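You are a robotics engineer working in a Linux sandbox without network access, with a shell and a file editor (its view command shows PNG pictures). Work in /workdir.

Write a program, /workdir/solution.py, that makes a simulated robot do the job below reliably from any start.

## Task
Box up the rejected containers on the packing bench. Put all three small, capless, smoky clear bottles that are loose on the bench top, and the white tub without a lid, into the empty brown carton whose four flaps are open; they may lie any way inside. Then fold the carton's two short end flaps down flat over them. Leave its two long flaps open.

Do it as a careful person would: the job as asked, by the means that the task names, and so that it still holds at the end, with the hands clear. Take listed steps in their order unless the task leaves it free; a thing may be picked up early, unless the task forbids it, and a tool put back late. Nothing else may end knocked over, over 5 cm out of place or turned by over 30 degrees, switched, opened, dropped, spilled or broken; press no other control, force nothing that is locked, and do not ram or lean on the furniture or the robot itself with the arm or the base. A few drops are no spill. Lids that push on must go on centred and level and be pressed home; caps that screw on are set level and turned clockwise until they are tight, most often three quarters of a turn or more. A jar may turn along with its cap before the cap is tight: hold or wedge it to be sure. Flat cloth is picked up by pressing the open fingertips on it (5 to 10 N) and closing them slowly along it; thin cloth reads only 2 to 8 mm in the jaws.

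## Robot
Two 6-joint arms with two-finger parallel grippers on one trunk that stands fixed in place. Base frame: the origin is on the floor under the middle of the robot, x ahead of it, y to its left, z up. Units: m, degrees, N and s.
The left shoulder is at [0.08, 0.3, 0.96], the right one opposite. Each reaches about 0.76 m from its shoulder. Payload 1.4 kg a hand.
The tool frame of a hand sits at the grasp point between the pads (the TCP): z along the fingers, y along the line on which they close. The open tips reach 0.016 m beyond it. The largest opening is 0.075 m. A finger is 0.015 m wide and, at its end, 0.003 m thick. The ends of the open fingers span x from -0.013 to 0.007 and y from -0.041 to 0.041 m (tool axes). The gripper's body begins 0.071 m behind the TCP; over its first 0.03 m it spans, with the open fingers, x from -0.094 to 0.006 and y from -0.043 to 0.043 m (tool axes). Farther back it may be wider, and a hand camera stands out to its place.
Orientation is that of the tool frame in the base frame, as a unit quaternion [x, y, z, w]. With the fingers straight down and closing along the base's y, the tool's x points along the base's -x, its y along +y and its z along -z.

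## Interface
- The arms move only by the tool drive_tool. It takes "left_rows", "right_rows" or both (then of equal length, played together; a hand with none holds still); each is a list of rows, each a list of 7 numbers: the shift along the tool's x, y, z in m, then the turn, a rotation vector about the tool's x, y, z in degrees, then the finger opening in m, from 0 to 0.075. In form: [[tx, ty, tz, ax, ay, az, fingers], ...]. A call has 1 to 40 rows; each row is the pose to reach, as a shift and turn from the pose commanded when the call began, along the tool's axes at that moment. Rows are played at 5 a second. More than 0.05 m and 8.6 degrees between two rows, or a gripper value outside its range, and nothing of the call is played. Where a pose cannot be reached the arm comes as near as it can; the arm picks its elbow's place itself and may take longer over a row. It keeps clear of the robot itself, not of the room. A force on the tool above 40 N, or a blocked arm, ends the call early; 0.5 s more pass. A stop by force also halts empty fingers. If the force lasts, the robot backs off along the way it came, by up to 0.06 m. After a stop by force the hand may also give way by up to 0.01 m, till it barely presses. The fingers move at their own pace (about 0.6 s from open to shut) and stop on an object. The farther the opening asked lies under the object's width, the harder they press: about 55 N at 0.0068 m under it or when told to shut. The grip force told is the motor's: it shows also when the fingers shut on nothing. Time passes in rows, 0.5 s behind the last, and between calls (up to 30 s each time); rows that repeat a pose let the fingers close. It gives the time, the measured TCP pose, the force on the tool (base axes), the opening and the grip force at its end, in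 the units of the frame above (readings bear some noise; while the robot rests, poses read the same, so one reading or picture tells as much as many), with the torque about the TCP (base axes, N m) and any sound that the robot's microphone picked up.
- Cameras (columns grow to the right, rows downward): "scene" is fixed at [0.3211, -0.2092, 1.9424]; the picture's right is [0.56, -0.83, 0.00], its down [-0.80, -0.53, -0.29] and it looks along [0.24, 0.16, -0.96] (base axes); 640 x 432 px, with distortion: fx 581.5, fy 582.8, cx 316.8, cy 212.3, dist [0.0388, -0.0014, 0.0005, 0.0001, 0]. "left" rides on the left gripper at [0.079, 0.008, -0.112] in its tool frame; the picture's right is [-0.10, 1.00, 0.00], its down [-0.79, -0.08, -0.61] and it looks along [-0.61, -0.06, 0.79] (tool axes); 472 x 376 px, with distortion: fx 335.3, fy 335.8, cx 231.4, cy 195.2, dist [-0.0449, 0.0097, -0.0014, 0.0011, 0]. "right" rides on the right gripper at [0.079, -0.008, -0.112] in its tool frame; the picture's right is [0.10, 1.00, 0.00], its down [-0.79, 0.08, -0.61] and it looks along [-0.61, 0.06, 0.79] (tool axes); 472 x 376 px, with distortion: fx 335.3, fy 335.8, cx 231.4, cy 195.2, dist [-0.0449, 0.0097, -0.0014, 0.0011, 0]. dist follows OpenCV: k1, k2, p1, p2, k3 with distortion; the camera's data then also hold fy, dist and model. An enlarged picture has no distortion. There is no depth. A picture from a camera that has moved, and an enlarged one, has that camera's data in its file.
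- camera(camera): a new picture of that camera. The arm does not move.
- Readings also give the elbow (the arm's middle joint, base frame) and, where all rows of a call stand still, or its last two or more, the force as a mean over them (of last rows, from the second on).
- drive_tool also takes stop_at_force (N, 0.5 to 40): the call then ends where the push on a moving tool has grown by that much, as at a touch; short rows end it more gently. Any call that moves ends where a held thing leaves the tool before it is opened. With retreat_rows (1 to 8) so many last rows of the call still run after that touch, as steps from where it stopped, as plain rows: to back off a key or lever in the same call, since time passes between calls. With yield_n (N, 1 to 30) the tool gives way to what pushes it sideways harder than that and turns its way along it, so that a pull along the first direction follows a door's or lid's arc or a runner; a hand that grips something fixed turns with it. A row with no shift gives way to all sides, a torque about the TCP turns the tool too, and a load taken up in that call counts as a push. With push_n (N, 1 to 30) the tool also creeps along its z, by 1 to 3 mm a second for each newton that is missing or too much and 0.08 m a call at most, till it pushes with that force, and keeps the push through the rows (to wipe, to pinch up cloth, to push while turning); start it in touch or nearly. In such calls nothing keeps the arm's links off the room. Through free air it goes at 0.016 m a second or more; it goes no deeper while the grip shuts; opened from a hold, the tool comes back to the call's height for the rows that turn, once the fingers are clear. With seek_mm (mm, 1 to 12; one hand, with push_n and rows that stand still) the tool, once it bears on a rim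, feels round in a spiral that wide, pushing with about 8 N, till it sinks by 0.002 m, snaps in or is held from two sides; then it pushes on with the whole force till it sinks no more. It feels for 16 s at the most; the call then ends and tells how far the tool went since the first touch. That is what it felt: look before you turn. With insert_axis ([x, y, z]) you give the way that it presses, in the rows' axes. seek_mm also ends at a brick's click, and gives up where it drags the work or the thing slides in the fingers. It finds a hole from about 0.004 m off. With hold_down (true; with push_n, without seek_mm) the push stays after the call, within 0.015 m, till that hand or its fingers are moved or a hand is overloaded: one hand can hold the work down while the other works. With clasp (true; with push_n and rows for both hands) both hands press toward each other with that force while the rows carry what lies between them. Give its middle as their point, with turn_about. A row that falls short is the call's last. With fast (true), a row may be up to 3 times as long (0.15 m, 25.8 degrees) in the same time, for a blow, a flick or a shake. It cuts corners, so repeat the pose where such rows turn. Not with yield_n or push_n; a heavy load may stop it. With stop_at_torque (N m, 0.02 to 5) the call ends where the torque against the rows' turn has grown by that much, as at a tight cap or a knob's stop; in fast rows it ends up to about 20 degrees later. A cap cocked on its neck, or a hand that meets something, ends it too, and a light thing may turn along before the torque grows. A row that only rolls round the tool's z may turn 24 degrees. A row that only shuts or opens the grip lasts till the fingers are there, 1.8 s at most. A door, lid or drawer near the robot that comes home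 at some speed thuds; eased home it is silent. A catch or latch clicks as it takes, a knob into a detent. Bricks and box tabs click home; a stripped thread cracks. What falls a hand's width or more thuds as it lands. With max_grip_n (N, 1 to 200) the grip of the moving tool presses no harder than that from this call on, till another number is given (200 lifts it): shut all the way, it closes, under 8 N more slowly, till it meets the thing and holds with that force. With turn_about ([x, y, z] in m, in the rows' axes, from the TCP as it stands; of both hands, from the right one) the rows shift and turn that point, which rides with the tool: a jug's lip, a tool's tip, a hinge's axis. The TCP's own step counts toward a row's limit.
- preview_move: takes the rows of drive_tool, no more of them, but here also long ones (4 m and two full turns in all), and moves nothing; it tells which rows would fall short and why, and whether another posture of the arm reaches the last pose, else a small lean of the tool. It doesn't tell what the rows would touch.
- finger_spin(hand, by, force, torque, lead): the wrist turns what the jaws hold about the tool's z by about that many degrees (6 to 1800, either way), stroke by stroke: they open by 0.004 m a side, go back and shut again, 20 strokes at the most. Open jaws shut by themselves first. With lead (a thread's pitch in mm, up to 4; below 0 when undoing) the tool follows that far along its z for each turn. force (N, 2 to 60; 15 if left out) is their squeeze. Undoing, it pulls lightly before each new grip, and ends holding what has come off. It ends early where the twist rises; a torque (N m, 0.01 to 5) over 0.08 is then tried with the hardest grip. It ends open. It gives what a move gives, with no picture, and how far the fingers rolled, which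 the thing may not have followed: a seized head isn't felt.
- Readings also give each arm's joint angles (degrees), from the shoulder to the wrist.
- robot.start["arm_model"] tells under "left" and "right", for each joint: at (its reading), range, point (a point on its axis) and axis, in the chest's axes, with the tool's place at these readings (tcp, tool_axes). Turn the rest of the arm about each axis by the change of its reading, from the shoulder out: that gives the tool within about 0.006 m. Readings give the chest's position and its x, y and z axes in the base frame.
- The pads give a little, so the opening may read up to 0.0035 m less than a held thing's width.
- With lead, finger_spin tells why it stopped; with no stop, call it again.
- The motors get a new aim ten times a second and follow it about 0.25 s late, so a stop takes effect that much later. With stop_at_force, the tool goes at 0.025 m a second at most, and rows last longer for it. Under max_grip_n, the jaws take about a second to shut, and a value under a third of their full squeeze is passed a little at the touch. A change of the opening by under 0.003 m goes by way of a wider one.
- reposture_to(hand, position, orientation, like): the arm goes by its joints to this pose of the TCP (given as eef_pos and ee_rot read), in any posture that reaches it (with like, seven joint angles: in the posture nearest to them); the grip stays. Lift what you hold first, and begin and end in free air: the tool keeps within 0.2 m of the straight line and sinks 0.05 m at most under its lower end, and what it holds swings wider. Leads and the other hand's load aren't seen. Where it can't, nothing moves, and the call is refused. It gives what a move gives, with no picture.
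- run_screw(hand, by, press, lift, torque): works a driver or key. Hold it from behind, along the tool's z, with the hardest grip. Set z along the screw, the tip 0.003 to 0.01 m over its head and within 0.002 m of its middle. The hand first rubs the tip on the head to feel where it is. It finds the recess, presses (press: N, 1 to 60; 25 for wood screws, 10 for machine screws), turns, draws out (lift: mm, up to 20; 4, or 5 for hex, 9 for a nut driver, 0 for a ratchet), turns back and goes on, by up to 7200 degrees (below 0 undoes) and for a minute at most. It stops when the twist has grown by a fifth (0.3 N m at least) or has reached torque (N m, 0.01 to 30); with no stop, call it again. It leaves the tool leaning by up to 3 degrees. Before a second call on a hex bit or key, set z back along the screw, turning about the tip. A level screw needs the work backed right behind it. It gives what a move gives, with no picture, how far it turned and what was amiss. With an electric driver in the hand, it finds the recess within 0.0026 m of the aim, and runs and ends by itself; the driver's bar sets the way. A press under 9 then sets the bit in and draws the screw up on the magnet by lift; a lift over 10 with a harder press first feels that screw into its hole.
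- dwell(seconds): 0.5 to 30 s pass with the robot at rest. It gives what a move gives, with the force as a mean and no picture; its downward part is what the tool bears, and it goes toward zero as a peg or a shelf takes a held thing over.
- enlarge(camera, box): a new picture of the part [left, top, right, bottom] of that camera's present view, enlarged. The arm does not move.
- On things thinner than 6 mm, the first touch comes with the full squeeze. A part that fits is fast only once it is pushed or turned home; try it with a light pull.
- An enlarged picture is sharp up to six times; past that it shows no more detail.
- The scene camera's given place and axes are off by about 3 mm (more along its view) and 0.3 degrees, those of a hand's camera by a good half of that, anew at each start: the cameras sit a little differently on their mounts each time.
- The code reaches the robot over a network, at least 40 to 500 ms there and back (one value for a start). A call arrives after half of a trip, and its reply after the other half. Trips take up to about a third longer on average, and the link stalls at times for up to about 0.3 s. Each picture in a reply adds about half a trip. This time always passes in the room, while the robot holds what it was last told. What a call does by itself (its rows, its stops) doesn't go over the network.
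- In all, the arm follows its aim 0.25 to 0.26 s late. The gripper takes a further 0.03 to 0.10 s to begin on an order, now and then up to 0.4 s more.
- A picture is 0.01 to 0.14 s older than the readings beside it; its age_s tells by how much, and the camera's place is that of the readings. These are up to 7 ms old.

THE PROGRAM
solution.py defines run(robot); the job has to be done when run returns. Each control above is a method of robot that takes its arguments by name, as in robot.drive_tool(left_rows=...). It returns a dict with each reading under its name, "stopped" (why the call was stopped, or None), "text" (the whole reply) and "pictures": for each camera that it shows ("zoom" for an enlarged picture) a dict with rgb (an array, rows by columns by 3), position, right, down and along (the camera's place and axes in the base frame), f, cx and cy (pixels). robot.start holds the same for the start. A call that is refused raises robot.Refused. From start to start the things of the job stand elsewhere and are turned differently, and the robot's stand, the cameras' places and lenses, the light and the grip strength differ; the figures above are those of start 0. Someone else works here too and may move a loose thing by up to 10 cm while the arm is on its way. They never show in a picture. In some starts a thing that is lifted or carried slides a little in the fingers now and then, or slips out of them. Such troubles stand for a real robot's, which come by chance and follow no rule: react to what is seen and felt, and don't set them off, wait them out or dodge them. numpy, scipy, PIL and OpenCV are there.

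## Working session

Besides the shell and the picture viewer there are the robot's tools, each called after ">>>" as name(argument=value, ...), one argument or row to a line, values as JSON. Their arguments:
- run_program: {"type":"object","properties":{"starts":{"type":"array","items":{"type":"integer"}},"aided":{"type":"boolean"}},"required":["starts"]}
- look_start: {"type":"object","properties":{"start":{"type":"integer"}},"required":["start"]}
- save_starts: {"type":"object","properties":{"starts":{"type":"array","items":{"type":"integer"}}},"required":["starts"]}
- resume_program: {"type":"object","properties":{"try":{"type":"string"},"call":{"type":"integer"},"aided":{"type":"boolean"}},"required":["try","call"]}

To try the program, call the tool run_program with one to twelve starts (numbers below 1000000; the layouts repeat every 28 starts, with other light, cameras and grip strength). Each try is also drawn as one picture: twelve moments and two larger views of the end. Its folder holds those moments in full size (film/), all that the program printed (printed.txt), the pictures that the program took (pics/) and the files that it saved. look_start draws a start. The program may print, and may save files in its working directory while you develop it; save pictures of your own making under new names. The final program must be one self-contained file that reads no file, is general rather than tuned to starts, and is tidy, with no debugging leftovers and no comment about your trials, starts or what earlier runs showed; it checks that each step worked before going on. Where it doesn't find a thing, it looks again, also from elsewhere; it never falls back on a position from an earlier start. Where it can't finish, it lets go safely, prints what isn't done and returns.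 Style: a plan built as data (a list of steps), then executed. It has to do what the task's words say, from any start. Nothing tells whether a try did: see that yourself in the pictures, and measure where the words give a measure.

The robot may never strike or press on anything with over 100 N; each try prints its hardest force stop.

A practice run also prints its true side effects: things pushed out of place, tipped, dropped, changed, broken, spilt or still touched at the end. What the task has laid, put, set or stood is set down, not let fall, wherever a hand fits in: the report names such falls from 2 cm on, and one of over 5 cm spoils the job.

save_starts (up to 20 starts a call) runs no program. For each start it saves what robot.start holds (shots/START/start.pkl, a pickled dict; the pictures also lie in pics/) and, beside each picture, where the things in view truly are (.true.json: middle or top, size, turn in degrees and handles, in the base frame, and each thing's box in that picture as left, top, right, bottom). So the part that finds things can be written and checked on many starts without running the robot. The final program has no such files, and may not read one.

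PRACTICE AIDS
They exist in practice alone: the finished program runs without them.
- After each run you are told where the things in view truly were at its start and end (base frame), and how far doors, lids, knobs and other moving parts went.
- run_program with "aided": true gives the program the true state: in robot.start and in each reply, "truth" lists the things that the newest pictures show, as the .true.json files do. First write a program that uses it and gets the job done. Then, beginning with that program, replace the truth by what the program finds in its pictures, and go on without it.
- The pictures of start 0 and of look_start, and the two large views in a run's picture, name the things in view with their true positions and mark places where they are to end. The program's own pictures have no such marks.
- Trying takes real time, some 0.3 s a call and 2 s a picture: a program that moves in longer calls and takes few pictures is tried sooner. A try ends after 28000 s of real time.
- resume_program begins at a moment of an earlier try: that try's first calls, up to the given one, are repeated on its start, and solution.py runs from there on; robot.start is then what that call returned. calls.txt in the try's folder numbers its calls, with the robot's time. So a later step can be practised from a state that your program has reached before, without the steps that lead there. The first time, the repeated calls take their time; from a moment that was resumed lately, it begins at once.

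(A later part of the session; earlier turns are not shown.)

View /workdir/runs/008_start24/film.png

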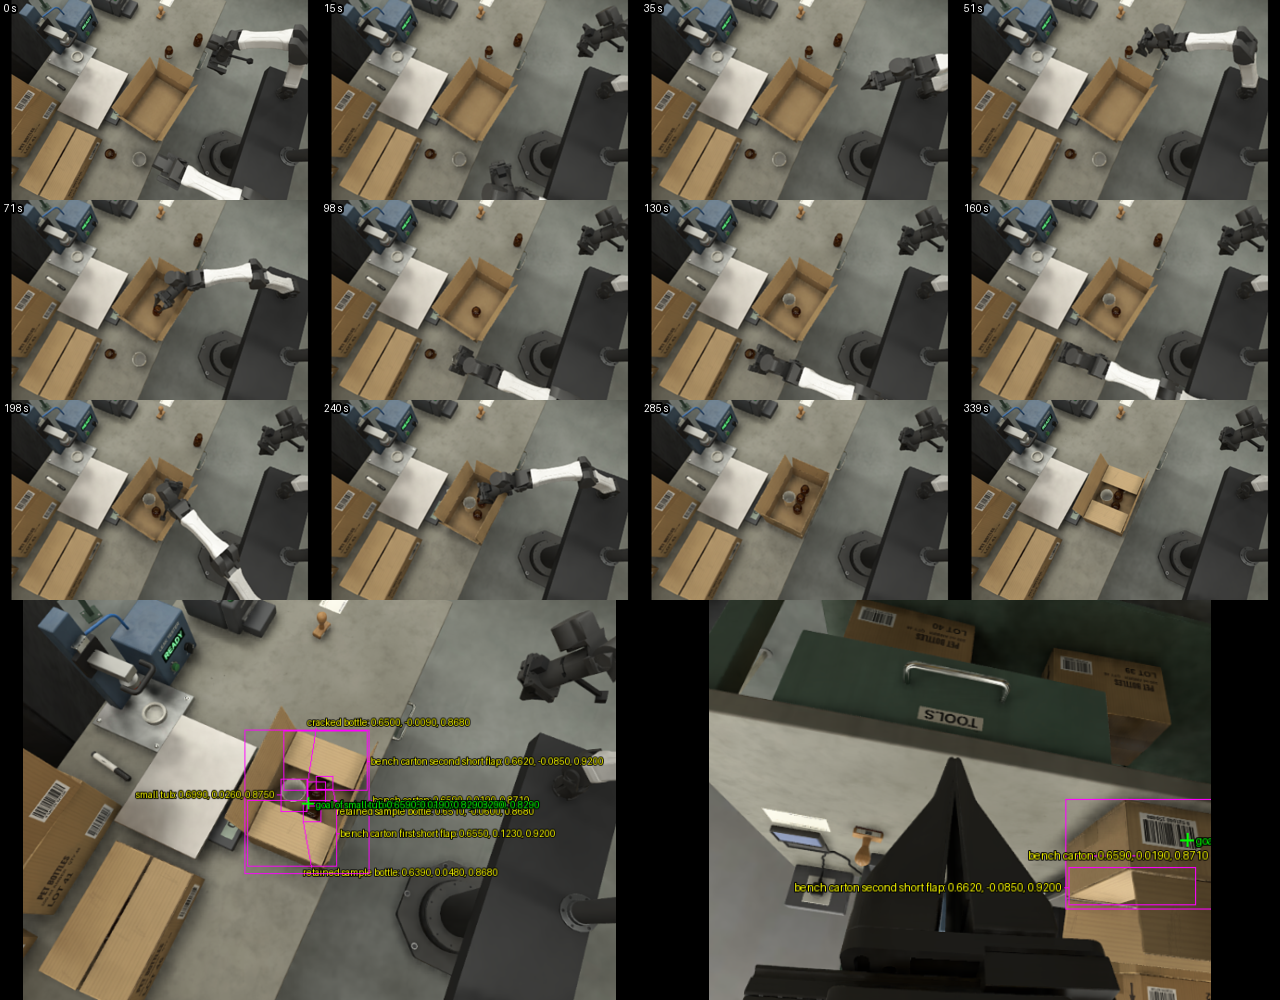

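```bash
cd /workdir; ls; ls src dev runs; wc -l src/*.py; cat src/a_arm.py src/b_things.py
```

```text
dev
pics
runs
shots
solution.py
src
start0
dev:
a.txt
b.txt
build.sh
c1.py
common.py
core.py
dbg.py
e1.py
e2.py
e3.py
errs.pkl
f1.py
f2.py
kin.py
lag.pkl
layouts.py
lib0.py
look.py
m0.png
m1.png
m2.png
m3.png
m4.png
mont.py
obs.pkl
p1.py
p2.py
p3.py
p4.py
s1.py
s2.py
s3.py
s4.py
s5.py
s6.py
s7.py
show.py
src_old
t1.py
t2.py
t3.py
t4.py
t5.py
t6.py
t7.py
t8.py
t9.py
tab.py
v.png
v1.py
v2.py
v3.py
v4.py
vis0.py
world.py

runs:
003_start7
004_start22
005_start19
005_start5
006_start0
006_start1
006_start13
006_start17
006_start3
006_start8
007_start5
008_start0
008_start23
008_start24

src:
a_arm.py
b_things.py
c_vision.py
d_plan.py
e_robot.py
f_job.py
z_dbg.py
  152 src/a_arm.py
  120 src/b_things.py
  276 src/c_vision.py
  182 src/d_plan.py
  146 src/e_robot.py
  261 src/f_job.py
   87 src/z_dbg.py
 1224 total
"""Pack three amber bottles and a white tub into the open carton, then fold its short flaps down.

The carton and the containers are found by matching models of them to the pictures. Each arm is calibrated by
looking at the carton, and every move is planned round the things on the bench. Lengths are in metres, joint angles
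in radians and all other angles in degrees.
"""
from collections import Counter, namedtuple
from functools import partial

import cv2
import numpy as np
from scipy.optimize import minimize
from scipy.spatial.transform import Rotation

UP = np.array([0.0, 0.0, 1.0])
SIDES = {"left": 1, "right": -1}


class Setback(Exception):
    """Something did not go as planned; the step may be tried again."""


def unit(v):
    return v / np.linalg.norm(v, axis=-1, keepdims=True)


def dot(a, b):
    return (a * b).sum(-1)


def grid(*ranges):
    """All combinations of the given values, one row for each range."""
    return np.stack(np.meshgrid(*ranges, indexing="ij"), -1).reshape(-1, len(ranges)).T


def ramp(value, zero, one):
    return np.clip((value - zero) / (one - zero), 0, 1).astype(np.float32)


def bearing(v):
    return np.degrees(np.arctan2(v[..., 1], v[..., 0]))


def turn(axis, degrees):
    """Rotation matrices about a coordinate axis."""
    a = np.radians(np.asarray(degrees, float))
    i, j = {"x": (1, 2), "y": (2, 0), "z": (0, 1)}[axis]
    m = np.broadcast_to(np.eye(3), a.shape + (3, 3)).copy()
    m[..., i, i] = m[..., j, j] = np.cos(a)
    m[..., j, i], m[..., i, j] = np.sin(a), -np.sin(a)
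    return m


def tool_axes(heading, pitch, roll=0.0):
    """The tool's axes with the fingers leaning from straight down by pitch, towards heading."""
    return turn("z", heading) @ turn("y", 180 - np.asarray(pitch, float)) @ turn("z", roll)


# ---------------------------------------------------------------- the arm

SHOULDER_OUT, UPPER_ARM, FOREARM, WRIST_LINK, TCP_AHEAD, TCP_ASIDE = 0.02, 0.264, 0.2522, 0.0739, 0.1663, 0.044
JOINT_LOW = np.radians([-120, -80, 11, -70, -84, -112])
JOINT_HIGH = np.radians([120, 110, 155, 97, 84, 112])
JOINT_LEVER = np.array([0.55, 0.55, 0.4, 0.25, 0.17, 0.12])
WIDE_OPEN = 0.075
CAMERA_PLACE = np.array([0.079, 0, -0.112])
# A finger in slices: its z, how far its back reaches along x, and its thickness.
FINGER = [(0.016, -0.008, 0.003), (0.002, -0.017, 0.006), (-0.014, -0.029, 0.010),
          (-0.030, -0.047, 0.016), (-0.047, -0.091, 0.024), (-0.066, -0.094, 0.024)]


class Arm:
    """An arm's kinematics. Its errors are the offsets of its six joint readings, then the shift of its base."""

    def __init__(self, side, errors=(0.0,) * 9):
        self.side, self.sign, self.offsets = side, SIDES[side], np.array(errors[:6])
        self.base = np.array([0.06, 0.3 * self.sign, 0.96]) + errors[6:]

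    def chain(self, q):
        """The TCP, the tool's axes, and each joint's origin and axis."""
        q = q + self.offsets
        c, s = np.cos(q[..., :1]), np.sin(q[..., :1])
        out, across = np.concatenate([c, s, 0 * c], -1), np.concatenate([-s, c, 0 * c], -1)
        lean = np.cumsum(q[..., 1:4], -1)[..., None]
        links = np.sin(lean) * out[..., None, :] + np.cos(lean) * UP
        shoulder = self.base + SHOULDER_OUT * out
        elbow = shoulder + UPPER_ARM * links[..., 0, :]
        knuckle = elbow + FOREARM * links[..., 1, :]
        wrist = knuckle + WRIST_LINK * links[..., 2, :]
        under = np.cross(across, links[..., 2, :])
        z = np.cos(q[..., 4:5]) * links[..., 2, :] + np.sin(q[..., 4:5]) * across
        x = np.cos(q[..., 5:]) * under + np.sin(q[..., 5:]) * np.cross(z, under)
        origins = np.stack([self.base + 0 * out, shoulder, elbow, knuckle, wrist, wrist], -2)
        axes = np.stack([UP + 0 * out, across, across, across, -under, z], -2)
        return wrist + TCP_AHEAD * z + TCP_ASIDE * x, np.stack([x, np.cross(z, x), z], -1), origins, axes

    def pose(self, q):
        return self.chain(q)[:2]

    def joints(self, p, rot):
        """The joint angles for tool poses, elbow up."""
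        x, z = rot[..., 0], rot[..., 2]
        wrist = p - TCP_AHEAD * z - TCP_ASIDE * x - self.base
        out = unit(wrist * [1, 1, 0])
        across = np.cross(UP, out)
        link = unit(z - dot(z, across)[..., None] * across)
        knuckle = wrist - WRIST_LINK * link - SHOULDER_OUT * out
        cosine = (dot(knuckle, knuckle) - UPPER_ARM ** 2 - FOREARM ** 2) / (2 * UPPER_ARM * FOREARM)
        elbow = np.arccos(np.clip(cosine, -1, 1))
        shoulder = (np.arctan2(dot(knuckle, out), knuckle[..., 2])
                    - np.arctan2(FOREARM * np.sin(elbow), UPPER_ARM + FOREARM * np.cos(elbow)))
        under = np.cross(across, link)
        return np.stack(np.broadcast_arrays(
            np.arctan2(out[..., 1], out[..., 0]), shoulder, elbow,
            np.arctan2(dot(link, out), link[..., 2]) % (2 * np.pi) - shoulder - elbow,
            np.arcsin(dot(z, across)), np.arctan2(dot(np.cross(under, x), z), dot(under, x))), -1) - self.offsets

    def hand(self, opening):
        """Fingers, gripper body and camera as spheres: rows of x, y, z and radius in the tool's axes."""
        spheres = [(x, sign * (opening / 2 + thick - 0.002), z, 0.002) for sign in (-1, 1)
                   for z, back, thick in FINGER for x in np.linspace(0.005, back + 0.002, int(-back / 0.02) + 2)]
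        spheres += [(x, y, -0.075, 0.012) for x in np.linspace(-0.004, -0.084, 5) for y in (-0.033, 0.033)]
        spheres += [(x, y, -0.075, 0.012) for x in (-0.004, -0.084) for y in (-0.011, 0.011)]
        spheres += [(-0.044, 0, z, 0.031) for z in np.linspace(-0.1, -0.17, 4)] + [(-0.08, 0, -0.098, 0.018)]
        spheres += [(x, 0.006 * self.sign, -0.121, 0.006) for x in np.linspace(0, 0.064, 5)]
        return np.array(spheres + [(0.086, 0.008 * self.sign, -0.12, 0.017)])

    def spheres(self, q, hand):
        """Centres and radii of the spheres of hand, wrist and forearm, and how many joints move each."""
        p, rot, origins, axes = self.chain(q)
        elbow, knuckle, wrist = (origins[..., k:k + 1, :] for k in (2, 3, 4))
        share = np.linspace(0, 1, 8)[:, None]
        centres = [p[..., None, :] + hand[:, :3] @ np.swapaxes(rot, -1, -2),
                   wrist + 0.052 * axes[..., 4:5, :], (wrist + knuckle) / 2, knuckle + share * (elbow - knuckle)]
        radii = np.r_[hand[:, 3], 0.036, 0.034, np.full(8, 0.033)]
        return np.concatenate(centres, -2), radii, np.r_[np.full(len(hand), 6), 4, 4, np.full(8, 3)]

    def lowest(self, q, hand):
        centres, radii, _ = self.spheres(q, hand)
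        return (centres[..., 2] - radii).min(-1)

    def clearance(self, q, hand, solids):
        centres, radii, _ = self.spheres(q, hand)
        return np.min([(solid.distance(centres) - radii).min(-1) for solid in solids], 0)

    def gaps(self, p, rot, hand, solids):
        """The clearance at each tool pose, or -1 where it is out of reach."""
        q, gaps = self.joints(p, rot), np.full(len(p), -1.0)
        reachable = ((q >= JOINT_LOW) & (q <= JOINT_HIGH)).all(-1)
        if reachable.any():
            gaps[reachable] = self.clearance(q[reachable], hand, solids)
        return gaps


# ---------------------------------------------------------------- the things on the bench

BENCH_Z = 0.82
FLOOR_Z = BENCH_Z + 0.006
HALF_LENGTH, HALF_WIDTH, WALL_HEIGHT = 0.155, 0.105, 0.102
Flap = namedtuple("Flap", "facing hinge_out hinge_z half_width length")
# The left and right short flaps, then the near and far long ones.
FLAPS = [Flap(facing, 0.1535, BENCH_Z + 0.1, 0.0995, 0.0995) for facing in (90, -90)]
FLAPS += [Flap(facing, 0.1032, BENCH_Z + 0.105, 0.1537, 0.1023) for facing in (180, 0)]
Shape = namedtuple("Shape", "count radius length mouth_radius")
SHAPES = {"bottle": Shape(3, 0.023, 0.085, 0.0165), "tub": Shape(1, 0.031, 0.097, 0.031)}


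class Solid:
    """A box, or a cylinder along its own z, given by its half sizes."""

    def __init__(self, centre, axes, half, is_round=False):
        self.centre, self.axes, self.half, self.is_round = np.array(centre, float), axes, np.array(half), is_round

    def distance(self, points):
        local = (points - self.centre) @ self.axes
        a, b, c = np.moveaxis(np.abs(local) - self.half, -1, 0)
        if self.is_round:
            a, b = np.hypot(local[..., 0], local[..., 1]) - self.half[0], -1
        inside = np.minimum(np.maximum(np.maximum(a, b), c), 0)
        return np.sqrt(np.maximum(a, 0) ** 2 + np.maximum(b, 0) ** 2 + np.maximum(c, 0) ** 2) + inside

    def corners(self):
        return self.centre + (grid([-1, 1], [-1, 1], [-1, 1]).T * self.half) @ self.axes.T

    def ray_depth(self, origin, rays):
        """How far along each ray the box is met, or 10 where it is missed."""
        start, rays = (origin - self.centre) @ self.axes, rays @ self.axes + 1e-12
        middle, span = -start / rays, self.half / np.abs(rays)
        near, far = (middle - span).max(-1), (middle + span).min(-1)
        return np.where((near < far) & (far > 0), near, 10.0)


def slab(front, top):
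    """Everything beyond x = front and below z = top."""
    return Solid([front + 1, 0, top - 1], np.eye(3), (1, 2, 1))


def bench_part(right, left):
    """The corners of the space between two values of y in which loose things may stand."""
    return grid([0.46, 0.84], [right, left], [BENCH_Z, BENCH_Z + 0.1]).T


class Carton:
    """The carton's x, y and yaw, then the angles of its flaps, counted from lying shut."""

    def __init__(self, state):
        self.state = np.array(state, float)
        self.origin, self.yaw, self.angles = np.r_[self.state[:2], 0], self.state[2], self.state[3:]
        self.axes = turn("z", self.yaw)

    def local(self, points):
        return (points - self.origin) @ self.axes

    def world(self, points):
        return self.origin + np.asarray(points) @ self.axes.T

    def holds(self, point, margin=0.0):
        return bool((np.abs(self.local(point)[:2]) < np.array([HALF_WIDTH, HALF_LENGTH]) + margin).all())

    def flap(self, index, angle):
        """A flap at that angle, with its x pointing to its outer face and its z away from the hinge."""
        flap = FLAPS[index]
        wall = turn("z", self.yaw + flap.facing)
        axes = wall @ turn("y", angle - 90)
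        centre = self.origin + flap.hinge_out * wall[:, 0] + flap.hinge_z * UP + flap.length / 2 * axes[:, 2]
        return Solid(centre, axes, (0.0015, flap.half_width, flap.length / 2))

    def flaps(self):
        return [self.flap(index, angle) for index, angle in enumerate(self.angles)]

    def solids(self):
        walls, middle = [], self.origin + (BENCH_Z + WALL_HEIGHT / 2) * UP
        for flap in FLAPS:
            axes = turn("z", self.yaw + flap.facing)
            half = (0.0015, flap.half_width + 0.003, WALL_HEIGHT / 2 + 0.001)
            walls.append(Solid(middle + flap.hinge_out * axes[:, 0], axes, half))
        return walls + self.flaps()

    def corners(self):
        """The corners of the body and of each flap."""
        body = Solid(self.origin + (BENCH_Z + WALL_HEIGHT / 2) * UP, self.axes,
                     (HALF_WIDTH, HALF_LENGTH, WALL_HEIGHT / 2))
        return np.array([solid.corners() for solid in [body] + self.flaps()])


class Item:
    """A bottle or the tub; its axis points to its mouth."""

    def __init__(self, kind, centre, axis=UP, upright=True):
        self.kind, self.shape, self.upright = kind, SHAPES[kind], upright
        self.centre, self.axis = np.array(centre, float), np.array(axis, float)

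    def moved(self, shift, rot=np.eye(3)):
        return Item(self.kind, shift + rot @ self.centre, rot @ self.axis, self.upright)

    def solid(self, margin=0.0):
        x = unit(np.cross(self.axis, [0.8, 0.1, 0.6]))
        half = np.array([self.shape.radius, self.shape.radius, self.shape.length / 2]) + margin
        return Solid(self.centre, np.c_[x, np.cross(self.axis, x), self.axis], half, True)

    def spheres(self):
        radius, reach = self.shape.radius, self.shape.length / 2
        around = np.radians(np.arange(0, 360, 45))
        rim = np.c_[np.cos(around), np.sin(around)] * (radius - 0.005)
        local = [(0, 0, z, radius) for z in np.array([-1, 0, 1]) * (reach - radius)]
        local = np.array(local + [(x, y, z, 0.005) for x, y in rim for z in (0.005 - reach, reach - 0.005)])
        return np.c_[self.centre + local[:, :3] @ self.solid().axes.T, local[:, 3]]


def missing(items):
    """How many of each kind there are besides these."""
    return Counter({kind: shape.count for kind, shape in SHAPES.items()}) - Counter(item.kind for item in items)
```

```bash
cd /workdir; cat src/d_plan.py src/e_robot.py
```

```text
# ---------------------------------------------------------------- planning

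BENCH = slab(0.43, BENCH_Z)
ITEM_TOP, EQUIPMENT_X, EQUIPMENT_TOP = BENCH_Z + 0.105, 0.76, 0.935
EQUIPMENT = slab(0.88, 1.3)
APPROACH, LIFT, GOOD_GAP, RELEASE_GAP = 0.07, 0.03, 0.022, 0.018
Grasp = namedtuple("Grasp", "score item p rot opening")


def resample(path, count):
    length = np.r_[0, np.cumsum(np.linalg.norm(np.diff(path, axis=0) * JOINT_LEVER, axis=1) + 1e-9)]
    return np.stack([np.interp(np.linspace(0, length[-1], count), length, joint) for joint in path.T], -1)


def relax(arm, path, hand, solids):
    """Shorten an evenly sampled joint path while pushing it away from the solids."""
    spacing = np.linalg.norm((path[1] - path[0]) * JOINT_LEVER)

    def penalty(gap):
        return 2e-3 * np.exp(-gap / 0.006) + 0.03 * np.logaddexp(0, -gap / 0.002)

    def cost(flat):
        q = np.vstack([path[0], flat.reshape(-1, 6) / JOINT_LEVER, path[-1]])
        step = np.diff(q * JOINT_LEVER, axis=0)
        centres, radii, joints = arm.spheres(q[1:-1], hand)
        tension = step * (dot(step, step)[:, None] / spacing ** 2) ** 2
        total, push = (tension * step).sum() / 3, np.zeros_like(centres)
        for solid in solids:
            near = np.nonzero(solid.distance(centres) - radii < 0.06)
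            values = penalty(solid.distance(centres[near] + 1e-6 * np.eye(4, 3)[:, None]) - radii[near[1]])
            total += values[3].sum()
            push[near] += (values[:3] - values[3]).T / 1e-6
        origins, axes = arm.chain(q[1:-1])[2:]
        moved = (joints > np.arange(6)[:, None]).astype(float)
        torque = moved @ np.cross(centres, push) - np.cross(origins, moved @ push)
        return 100 * total, 100 * (2 * (tension[:-1] - tension[1:]) + dot(torque, axes) / JOINT_LEVER).ravel()

    bounds = list(zip(JOINT_LOW * JOINT_LEVER, JOINT_HIGH * JOINT_LEVER)) * (len(path) - 2)
    best = minimize(cost, (path[1:-1] * JOINT_LEVER).ravel(), jac=True, method="L-BFGS-B", bounds=bounds,
                    options={"maxiter": 150, "ftol": 1e-5})
    return np.vstack([path[0], best.x.reshape(-1, 6) / JOINT_LEVER, path[-1]])


def plan_path(arm, start, goal, hand, solids):
    """A joint path clear of the solids that also stays above loose things, as far as its ends allow."""
    ends = np.array([start, goal])
    end_gap = arm.clearance(ends, hand, solids).min()
    wanted = min(0.03, end_gap - 0.003)
    solids = solids + [slab(0.46, min(ITEM_TOP, arm.lowest(ends, hand).min()) - max(end_gap, 0.01))]
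    best = np.linspace(start, goal, 200)
    best_gap = arm.clearance(best, hand, solids).min()
    for height in (1.05, 1.12, 0.95):
        if best_gap > wanted:
            break
        lifted = ends[:, None] - np.radians(np.arange(0, 50, 2))[:, None] * np.eye(6)[1]
        over = lifted[[0, 1], np.argmax(np.minimum(arm.lowest(lifted, hand), height), 1)]
        path = resample(relax(arm, resample(np.vstack([start, over, goal]), 50), hand, solids), 200)
        gap = arm.clearance(path, hand, solids).min()
        if gap > best_gap:
            best, best_gap = path, gap
    if best_gap < min(0, end_gap) - 0.003:
        raise Setback(f"the {arm.side} arm has no clear way")
    return best


def viewpoint(arm, eye, target, solids):
    """A tool pose that has the hand's camera near eye and shows target just under the fingertips."""
    changes = np.random.default_rng(0).normal(size=(8000, 5)) * np.linspace(0, 0.15, 8000)[:, None]
    eyes, dip, roll = eye + changes[:, :3], np.clip(40 * changes[:, 3], -6, 6), 150 * changes[:, 4]
    ray = unit(target - eyes)
    rot = tool_axes(bearing(ray), np.degrees(np.arccos(-ray[:, 2])), roll) @ turn("y", 26 - dip)
    p = eyes - rot @ CAMERA_PLACE
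    usable = arm.gaps(p, rot, arm.hand(0), solids + [slab(0.46, ITEM_TOP)]) > 0.045
    if not usable.any():
        raise Setback(f"the {arm.side} hand has no place to look from")
    best = np.argmin(np.where(usable, np.linalg.norm(changes, axis=1), 1))
    return p[best], rot[best]


def held_width(item):
    return 2 * (item.shape.mouth_radius if item.upright else item.shape.radius)


def best_grasp(arm, item, solids):
    """The roomiest way to take an upright thing by its top, or a lying one round its middle."""
    opening = min(WIDE_OPEN, held_width(item) + 0.024)
    if item.upright:
        heading, pitch, short = grid(np.arange(-90, 91, 5), np.arange(42, 79, 4), [0, 0.005, 0.01])
        rot = tool_axes(heading, pitch)
        p = item.centre + (item.shape.length / 2 - 0.007) * UP - short[:, None] * turn("z", heading)[:, :, 0]
        sideways = np.abs(heading - bearing(item.centre - arm.base))
        cost = 5e-5 * sideways + 1e-4 * np.abs(pitch - 58) + 4e-4 * np.maximum(np.abs(pitch - 58) - 8, 0) + short
    else:
        rot = tool_axes(*grid(np.arange(-90, 91, 10), np.arange(10, 61, 5), np.arange(-90, 91, 10)))
        p = np.tile(item.centre + 0.004 * UP, (len(rot), 1))
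        skew, slant = np.abs(rot[:, :, 1] @ item.axis), np.abs(rot[:, 2, 1])
        cost = 0.02 * (skew + slant) + np.maximum(skew - 0.55, 0) + np.maximum(slant - 0.45, 0)
    hand = arm.hand(opening)
    shifts = [LIFT * UP] + [-back * rot[:, :, 2] for back in (0, APPROACH / 2, APPROACH)]
    gaps = np.min([arm.gaps(p + shift, rot, hand, solids) for shift in shifts], 0)
    gaps[arm.gaps(p, rot, hand, [BENCH]) < 0.003] = -1
    scores = np.minimum(gaps, GOOD_GAP) - cost
    best = np.argmax(scores)
    return Grasp(scores[best], item, p[best], rot[best], opening)


def middle_slot(carton):
    """How far along the carton its middle bottle goes: towards where the hands reach best."""
    return -0.2 * carton.origin[1]


def far_end_taken(arm, carton, packed):
    return any((middle_slot(carton) - carton.local(item.centre)[1]) * arm.sign > 0.03 for item in packed)


def slot(arm, kind, carton, packed):
    """Where in the carton a thing should go, so that it leaves room for the hands that bring the others.

    The tub is taller than the hinges, so it goes where the folded flaps leave a gap.
    """
    if kind == "tub":
        return 0.048, 0.0
    if far_end_taken(arm, carton, packed):
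        return -0.024, middle_slot(carton) - 0.015 * arm.sign
    return -0.014, middle_slot(carton) - 0.075 * arm.sign


def best_place(arm, load, opening, carton, packed):
    """The roomiest tool pose that sets a load, given in the tool's axes, down in the carton."""
    hand, spheres = np.r_[arm.hand(opening), load.spheres()], load.spheres()
    walls, others = carton.solids(), [other.solid(-0.005) for other in packed]
    wanted, shape = slot(arm, load.kind, carton, packed), load.shape

    def rate(options):
        u, v, heading, pitch, roll, drop = options
        rot = tool_axes(heading * arm.sign, pitch, roll * arm.sign)
        below = (spheres[:, 3] - rot[:, 2] @ (spheres[:, :3] - load.centre).T).max(1)
        p = carton.world(np.c_[u, v, FLOOR_Z + below + drop]) - rot @ load.centre
        gaps = np.minimum(arm.gaps(p, rot, hand, walls + others),
                          arm.gaps(p + LIFT * UP, rot, hand, walls))
        tilt = np.degrees(np.arccos(np.clip((rot @ load.axis)[:, 2], -1, 1)))
        cost = np.hypot(0.25 * (u - wanted[0]), 0.4 * (v - wanted[1])) + 0.3 * drop + np.maximum(drop - 0.008, 0)
        cost += 2 * np.maximum(below + drop - shape.radius - 0.04, 0)
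        if load.upright:
            cost += 1.5e-4 * tilt + 6e-4 * np.maximum(tilt - 12, 0)
        if load.kind == "tub":
            cost += np.maximum(np.abs(v) - 0.01, 0)
        return np.minimum(gaps, GOOD_GAP) - cost, p, rot

    random = np.random.default_rng(0)
    low, high = np.array([[-0.07, -0.12, -100, 30, -20, 0], [0.07, 0.12, 0, 75, 20, 0.035]])[:, :, None]
    options = low + (high - low) * random.random((6, 3000))
    for spread in (0.1, 0.07, 0.05, 0.03, 0.02, 0.01, 0):
        scores, p, rot = rate(options)
        order = np.argsort(-scores)
        elite = options[:, order[:25]]
        scatter = np.repeat(elite, 20, 1) + spread * (high - low) * random.normal(size=(6, 500))
        options = np.c_[elite, np.clip(scatter, low, high)]
    return p[order[0]], rot[order[0]]


def folding_path(arm, carton):
    """Joint angles that lead the shut fingertips round a short flap's hinge, from behind it to just below flat."""
    index, sign = list(SIDES).index(arm.side), arm.sign
    angles = np.linspace(max(carton.angles[index], 102) + 12, -8, 32)
    cos, sin = np.cos(np.radians(angles)), np.sin(np.radians(angles))
    u, heading, first, last = grid([-0.04, -0.02, 0, 0.02], np.arange(20, 86, 5), [60, 70, 78], [40, 47, 54, 61])
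    tips = carton.world(np.c_[0 * cos, sign * (FLAPS[index].hinge_out - 0.08 * cos + 0.006 * sin),
                              FLAPS[index].hinge_z + 0.08 * sin + 0.006 * cos])
    rot = tool_axes(-sign * heading[:, None], last[:, None] + (first - last)[:, None] * np.clip(angles / 100, 0, 1))
    p = tips + u[:, None, None] * carton.axes[:, 0] - 0.016 * rot[..., 2]
    hand = arm.hand(0)
    behind_tips, gaps = hand[hand[:, 2] < -0.02], GOOD_GAP + 0.01
    for k in (0, 6, 12, 18, 24, 29, 31):
        solids = carton.solids()[:4] + carton.flaps()[2:] + [carton.flap(index, max(angles[k], 0))]
        gaps = np.minimum(gaps, arm.gaps(p[:, k], rot[:, k], behind_tips, solids))
    best = np.argmax(gaps - 0.1 * np.abs(u))
    if gaps[best] < 0:
        raise Setback(f"the {arm.side} hand has no room to fold its flap")
    return arm.joints(p[best], rot[best])


# ---------------------------------------------------------------- the robot

JOINT_PLAY = np.radians([0.18, 0.55, 0.5, 0.42, 0.36, 0.31])
# How far off these may be: the joint readings, the arm's base, and the turn and place of the camera on its mount.
ERROR_SPREAD = np.r_[np.radians([0.6, 0.6, 0.6, 1.8, 1.8, 1.8]), 0.007, 0.005, 0.003, [0.004] * 3, [0.002] * 3]
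MAX_ROWS, GRIP_FORCE, BRISK, GENTLE = 40, 15, 0.022, 0.01


class Hand:
    """One side of the robot: what it was last told and last read, and the errors of its arm and camera."""

    def __init__(self, side, start):
        self.side, self.nominal, self.arm = side, Arm(side), Arm(side)
        self.errors, self.opening, self.aim = np.zeros(len(ERROR_SPREAD)), WIDE_OPEN, None
        self.q = self.width = self.load = None
        self.note(start)
        (p, rot), (position, axes) = self.nominal.pose(self.q), camera_pose(start["pictures"][side])
        self.mount = (position - p) @ rot, rot.T @ axes

    def note(self, reply):
        rot = Rotation.from_quat(reply[self.side + "_ee_rot"]).as_matrix()
        self.q = self.nominal.joints(np.array(reply[self.side + "_eef_pos"]), rot)
        self.width = reply[self.side + "_opening"]

    def correct(self, errors):
        self.errors, self.arm = errors, Arm(self.side, errors[:9])

    def pose(self):
        return self.arm.pose(self.q)

    def camera(self, q, errors):
        p, rot = Arm(self.side, errors[:9]).pose(q)
        twist = Rotation.from_rotvec(errors[9:12]).as_matrix()
        return p + rot @ (self.mount[0] + errors[12:]), rot @ twist @ self.mount[1]

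    def body(self):
        """The spheres of the hand and of what it holds."""
        if self.load is None:
            return self.arm.hand(self.opening)
        return np.r_[self.arm.hand(self.width), self.load.spheres()]

    def commands(self, path, step):
        """Joint commands, one for each row, that run ahead of the path by the joints' play and ease in and out."""
        path = resample(np.vstack([self.q, path]), 300)
        drag, leading = np.clip((self.aim - self.q) / JOINT_PLAY, -1, 1), [self.aim]
        for before, q in zip(path, path[1:]):
            drag = np.clip(drag + (q - before) / np.radians(0.1), -1, 1)
            leading.append(q + drag * JOINT_PLAY)
        p, rot = self.nominal.pose(np.array(leading))
        turns = Rotation.from_matrix(np.swapaxes(rot[:-1], 1, 2) @ rot[1:]).magnitude()
        effort = np.r_[0, np.cumsum(np.maximum(np.linalg.norm(np.diff(p, axis=0), axis=1), 0.2 * turns) + 1e-9)]
        rows = np.arange(1, int(effort[-1] / step) + 4)
        speed = np.minimum(np.minimum(rows, rows[::-1]), 3)
        marks = effort[-1] * np.cumsum(speed) / speed.sum()
        return np.stack([np.interp(marks, effort, joint) for joint in np.transpose(leading)], -1)

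    def rows(self, commands):
        (p, rot), (start_p, start_rot) = self.nominal.pose(commands), self.nominal.pose(self.aim)
        turns = Rotation.from_matrix(start_rot.T @ rot).as_rotvec(degrees=True)
        return np.c_[(p - start_p) @ start_rot, turns, np.full(len(p), self.opening)].tolist()


class Rig:
    """Moves the hands and takes pictures."""

    def __init__(self, robot):
        self.robot = robot
        self.hands = {side: Hand(side, robot.start) for side in SIDES}
        self.bench = dict.fromkeys(["scene", *SIDES], BENCH_COLOUR)
        picture = robot.start["pictures"]["scene"]
        self.overview = View(picture, *camera_pose(picture))

    def note(self, reply):
        for hand in self.hands.values():
            hand.note(reply)

    def anchor(self, hand):
        """If it is not known what the arm was last told, tell it to stay where it is."""
        if hand.aim is None:
            hand.aim, (p, rot) = hand.q, hand.nominal.pose(hand.q)
            self.note(self.robot.reposture_to(hand=hand.side, position=p.tolist(),
                                              orientation=Rotation.from_matrix(rot).as_quat().tolist()))

    def send(self, commands):
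        count = max(map(len, commands.values()))
        for first in range(0, count, MAX_ROWS):
            index = np.arange(first, min(first + MAX_ROWS, count))
            part = {hand: q.take(index, 0, mode="clip") for hand, q in commands.items()}
            reply = self.robot.drive_tool(max_grip_n=GRIP_FORCE,
                                          **{hand.side + "_rows": hand.rows(q) for hand, q in part.items()})
            self.note(reply)
            behind = max(np.abs((hand.q - q[-1]) * JOINT_LEVER).max() for hand, q in part.items())
            failure = reply["stopped"] or behind > 0.025 and "the arm was held back"
            for hand, q in part.items():
                hand.aim = None if failure else q[-1]
            if failure:
                raise Setback(f"a move ended early: {failure}")

    def follow(self, paths, step=BRISK):
        for hand in paths:
            self.anchor(hand)
        self.send({hand: hand.commands(path, step) for hand, path in paths.items()})

    def slide(self, hand, rot, *points):
        """Move the TCP gently along straight lines through the points."""
        corners = [hand.pose()[0], *points]
        line = np.vstack([np.linspace(a, b, 6)[1:] for a, b in zip(corners, corners[1:])])
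        self.follow({hand: np.clip(hand.arm.joints(line, rot), JOINT_LOW, JOINT_HIGH)}, GENTLE)

    def set_fingers(self, hand, opening):
        self.anchor(hand)
        hand.opening = opening
        self.send({hand: hand.aim[None]})

    def classified(self, camera, view):
        bench = view.bench_colour()
        if bench is not None:
            self.bench[camera] = bench
        view.classify(self.bench[camera])
        return view

    def hand_view(self, hand):
        picture = self.robot.camera(camera=hand.side)["pictures"][hand.side]
        view, (p, rot) = View(picture, *hand.camera(hand.q, hand.errors)), hand.pose()
        for sign in (-1, 1):
            finger = np.array([(x, sign * (hand.width / 2 + y), z) for z, back, thick in FINGER
                               for x in (0.006, back) for y in (0, thick)])
            view.clear[view.cover(np.c_[p + finger @ rot.T, np.full(len(finger), 0.0015)])] = 0
        view.clear[-75:] = 0  # the gripper's body
        return self.classified(hand.side, view)

    def scene_view(self, points):
        """The scene camera's view of the points, enlarged, or of all it sees if they lie outside its picture."""
        pixels, size = self.overview.project(points.reshape(-1, 3)), np.array(self.overview.size)
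        low, high = np.maximum(pixels.min(0) - 12, 0), np.minimum(pixels.max(0) + 12, size - 1)
        if (high - low).min() < 40:
            low, high = 0 * size, size - 1
        picture = self.robot.enlarge(camera="scene", box=[int(edge) for edge in (*low, *high)])["pictures"]["zoom"]
        view = View(picture, *camera_pose(picture))
        for hand in self.hands.values():
            spheres = np.column_stack(hand.arm.spheres(hand.q, hand.body())[:2]) + [0, 0, 0, 0.008]
            for link in (spheres[:-8], spheres[-8:]):
                view.clear[view.cover(link)] = 0
        return self.classified("scene", view)
```

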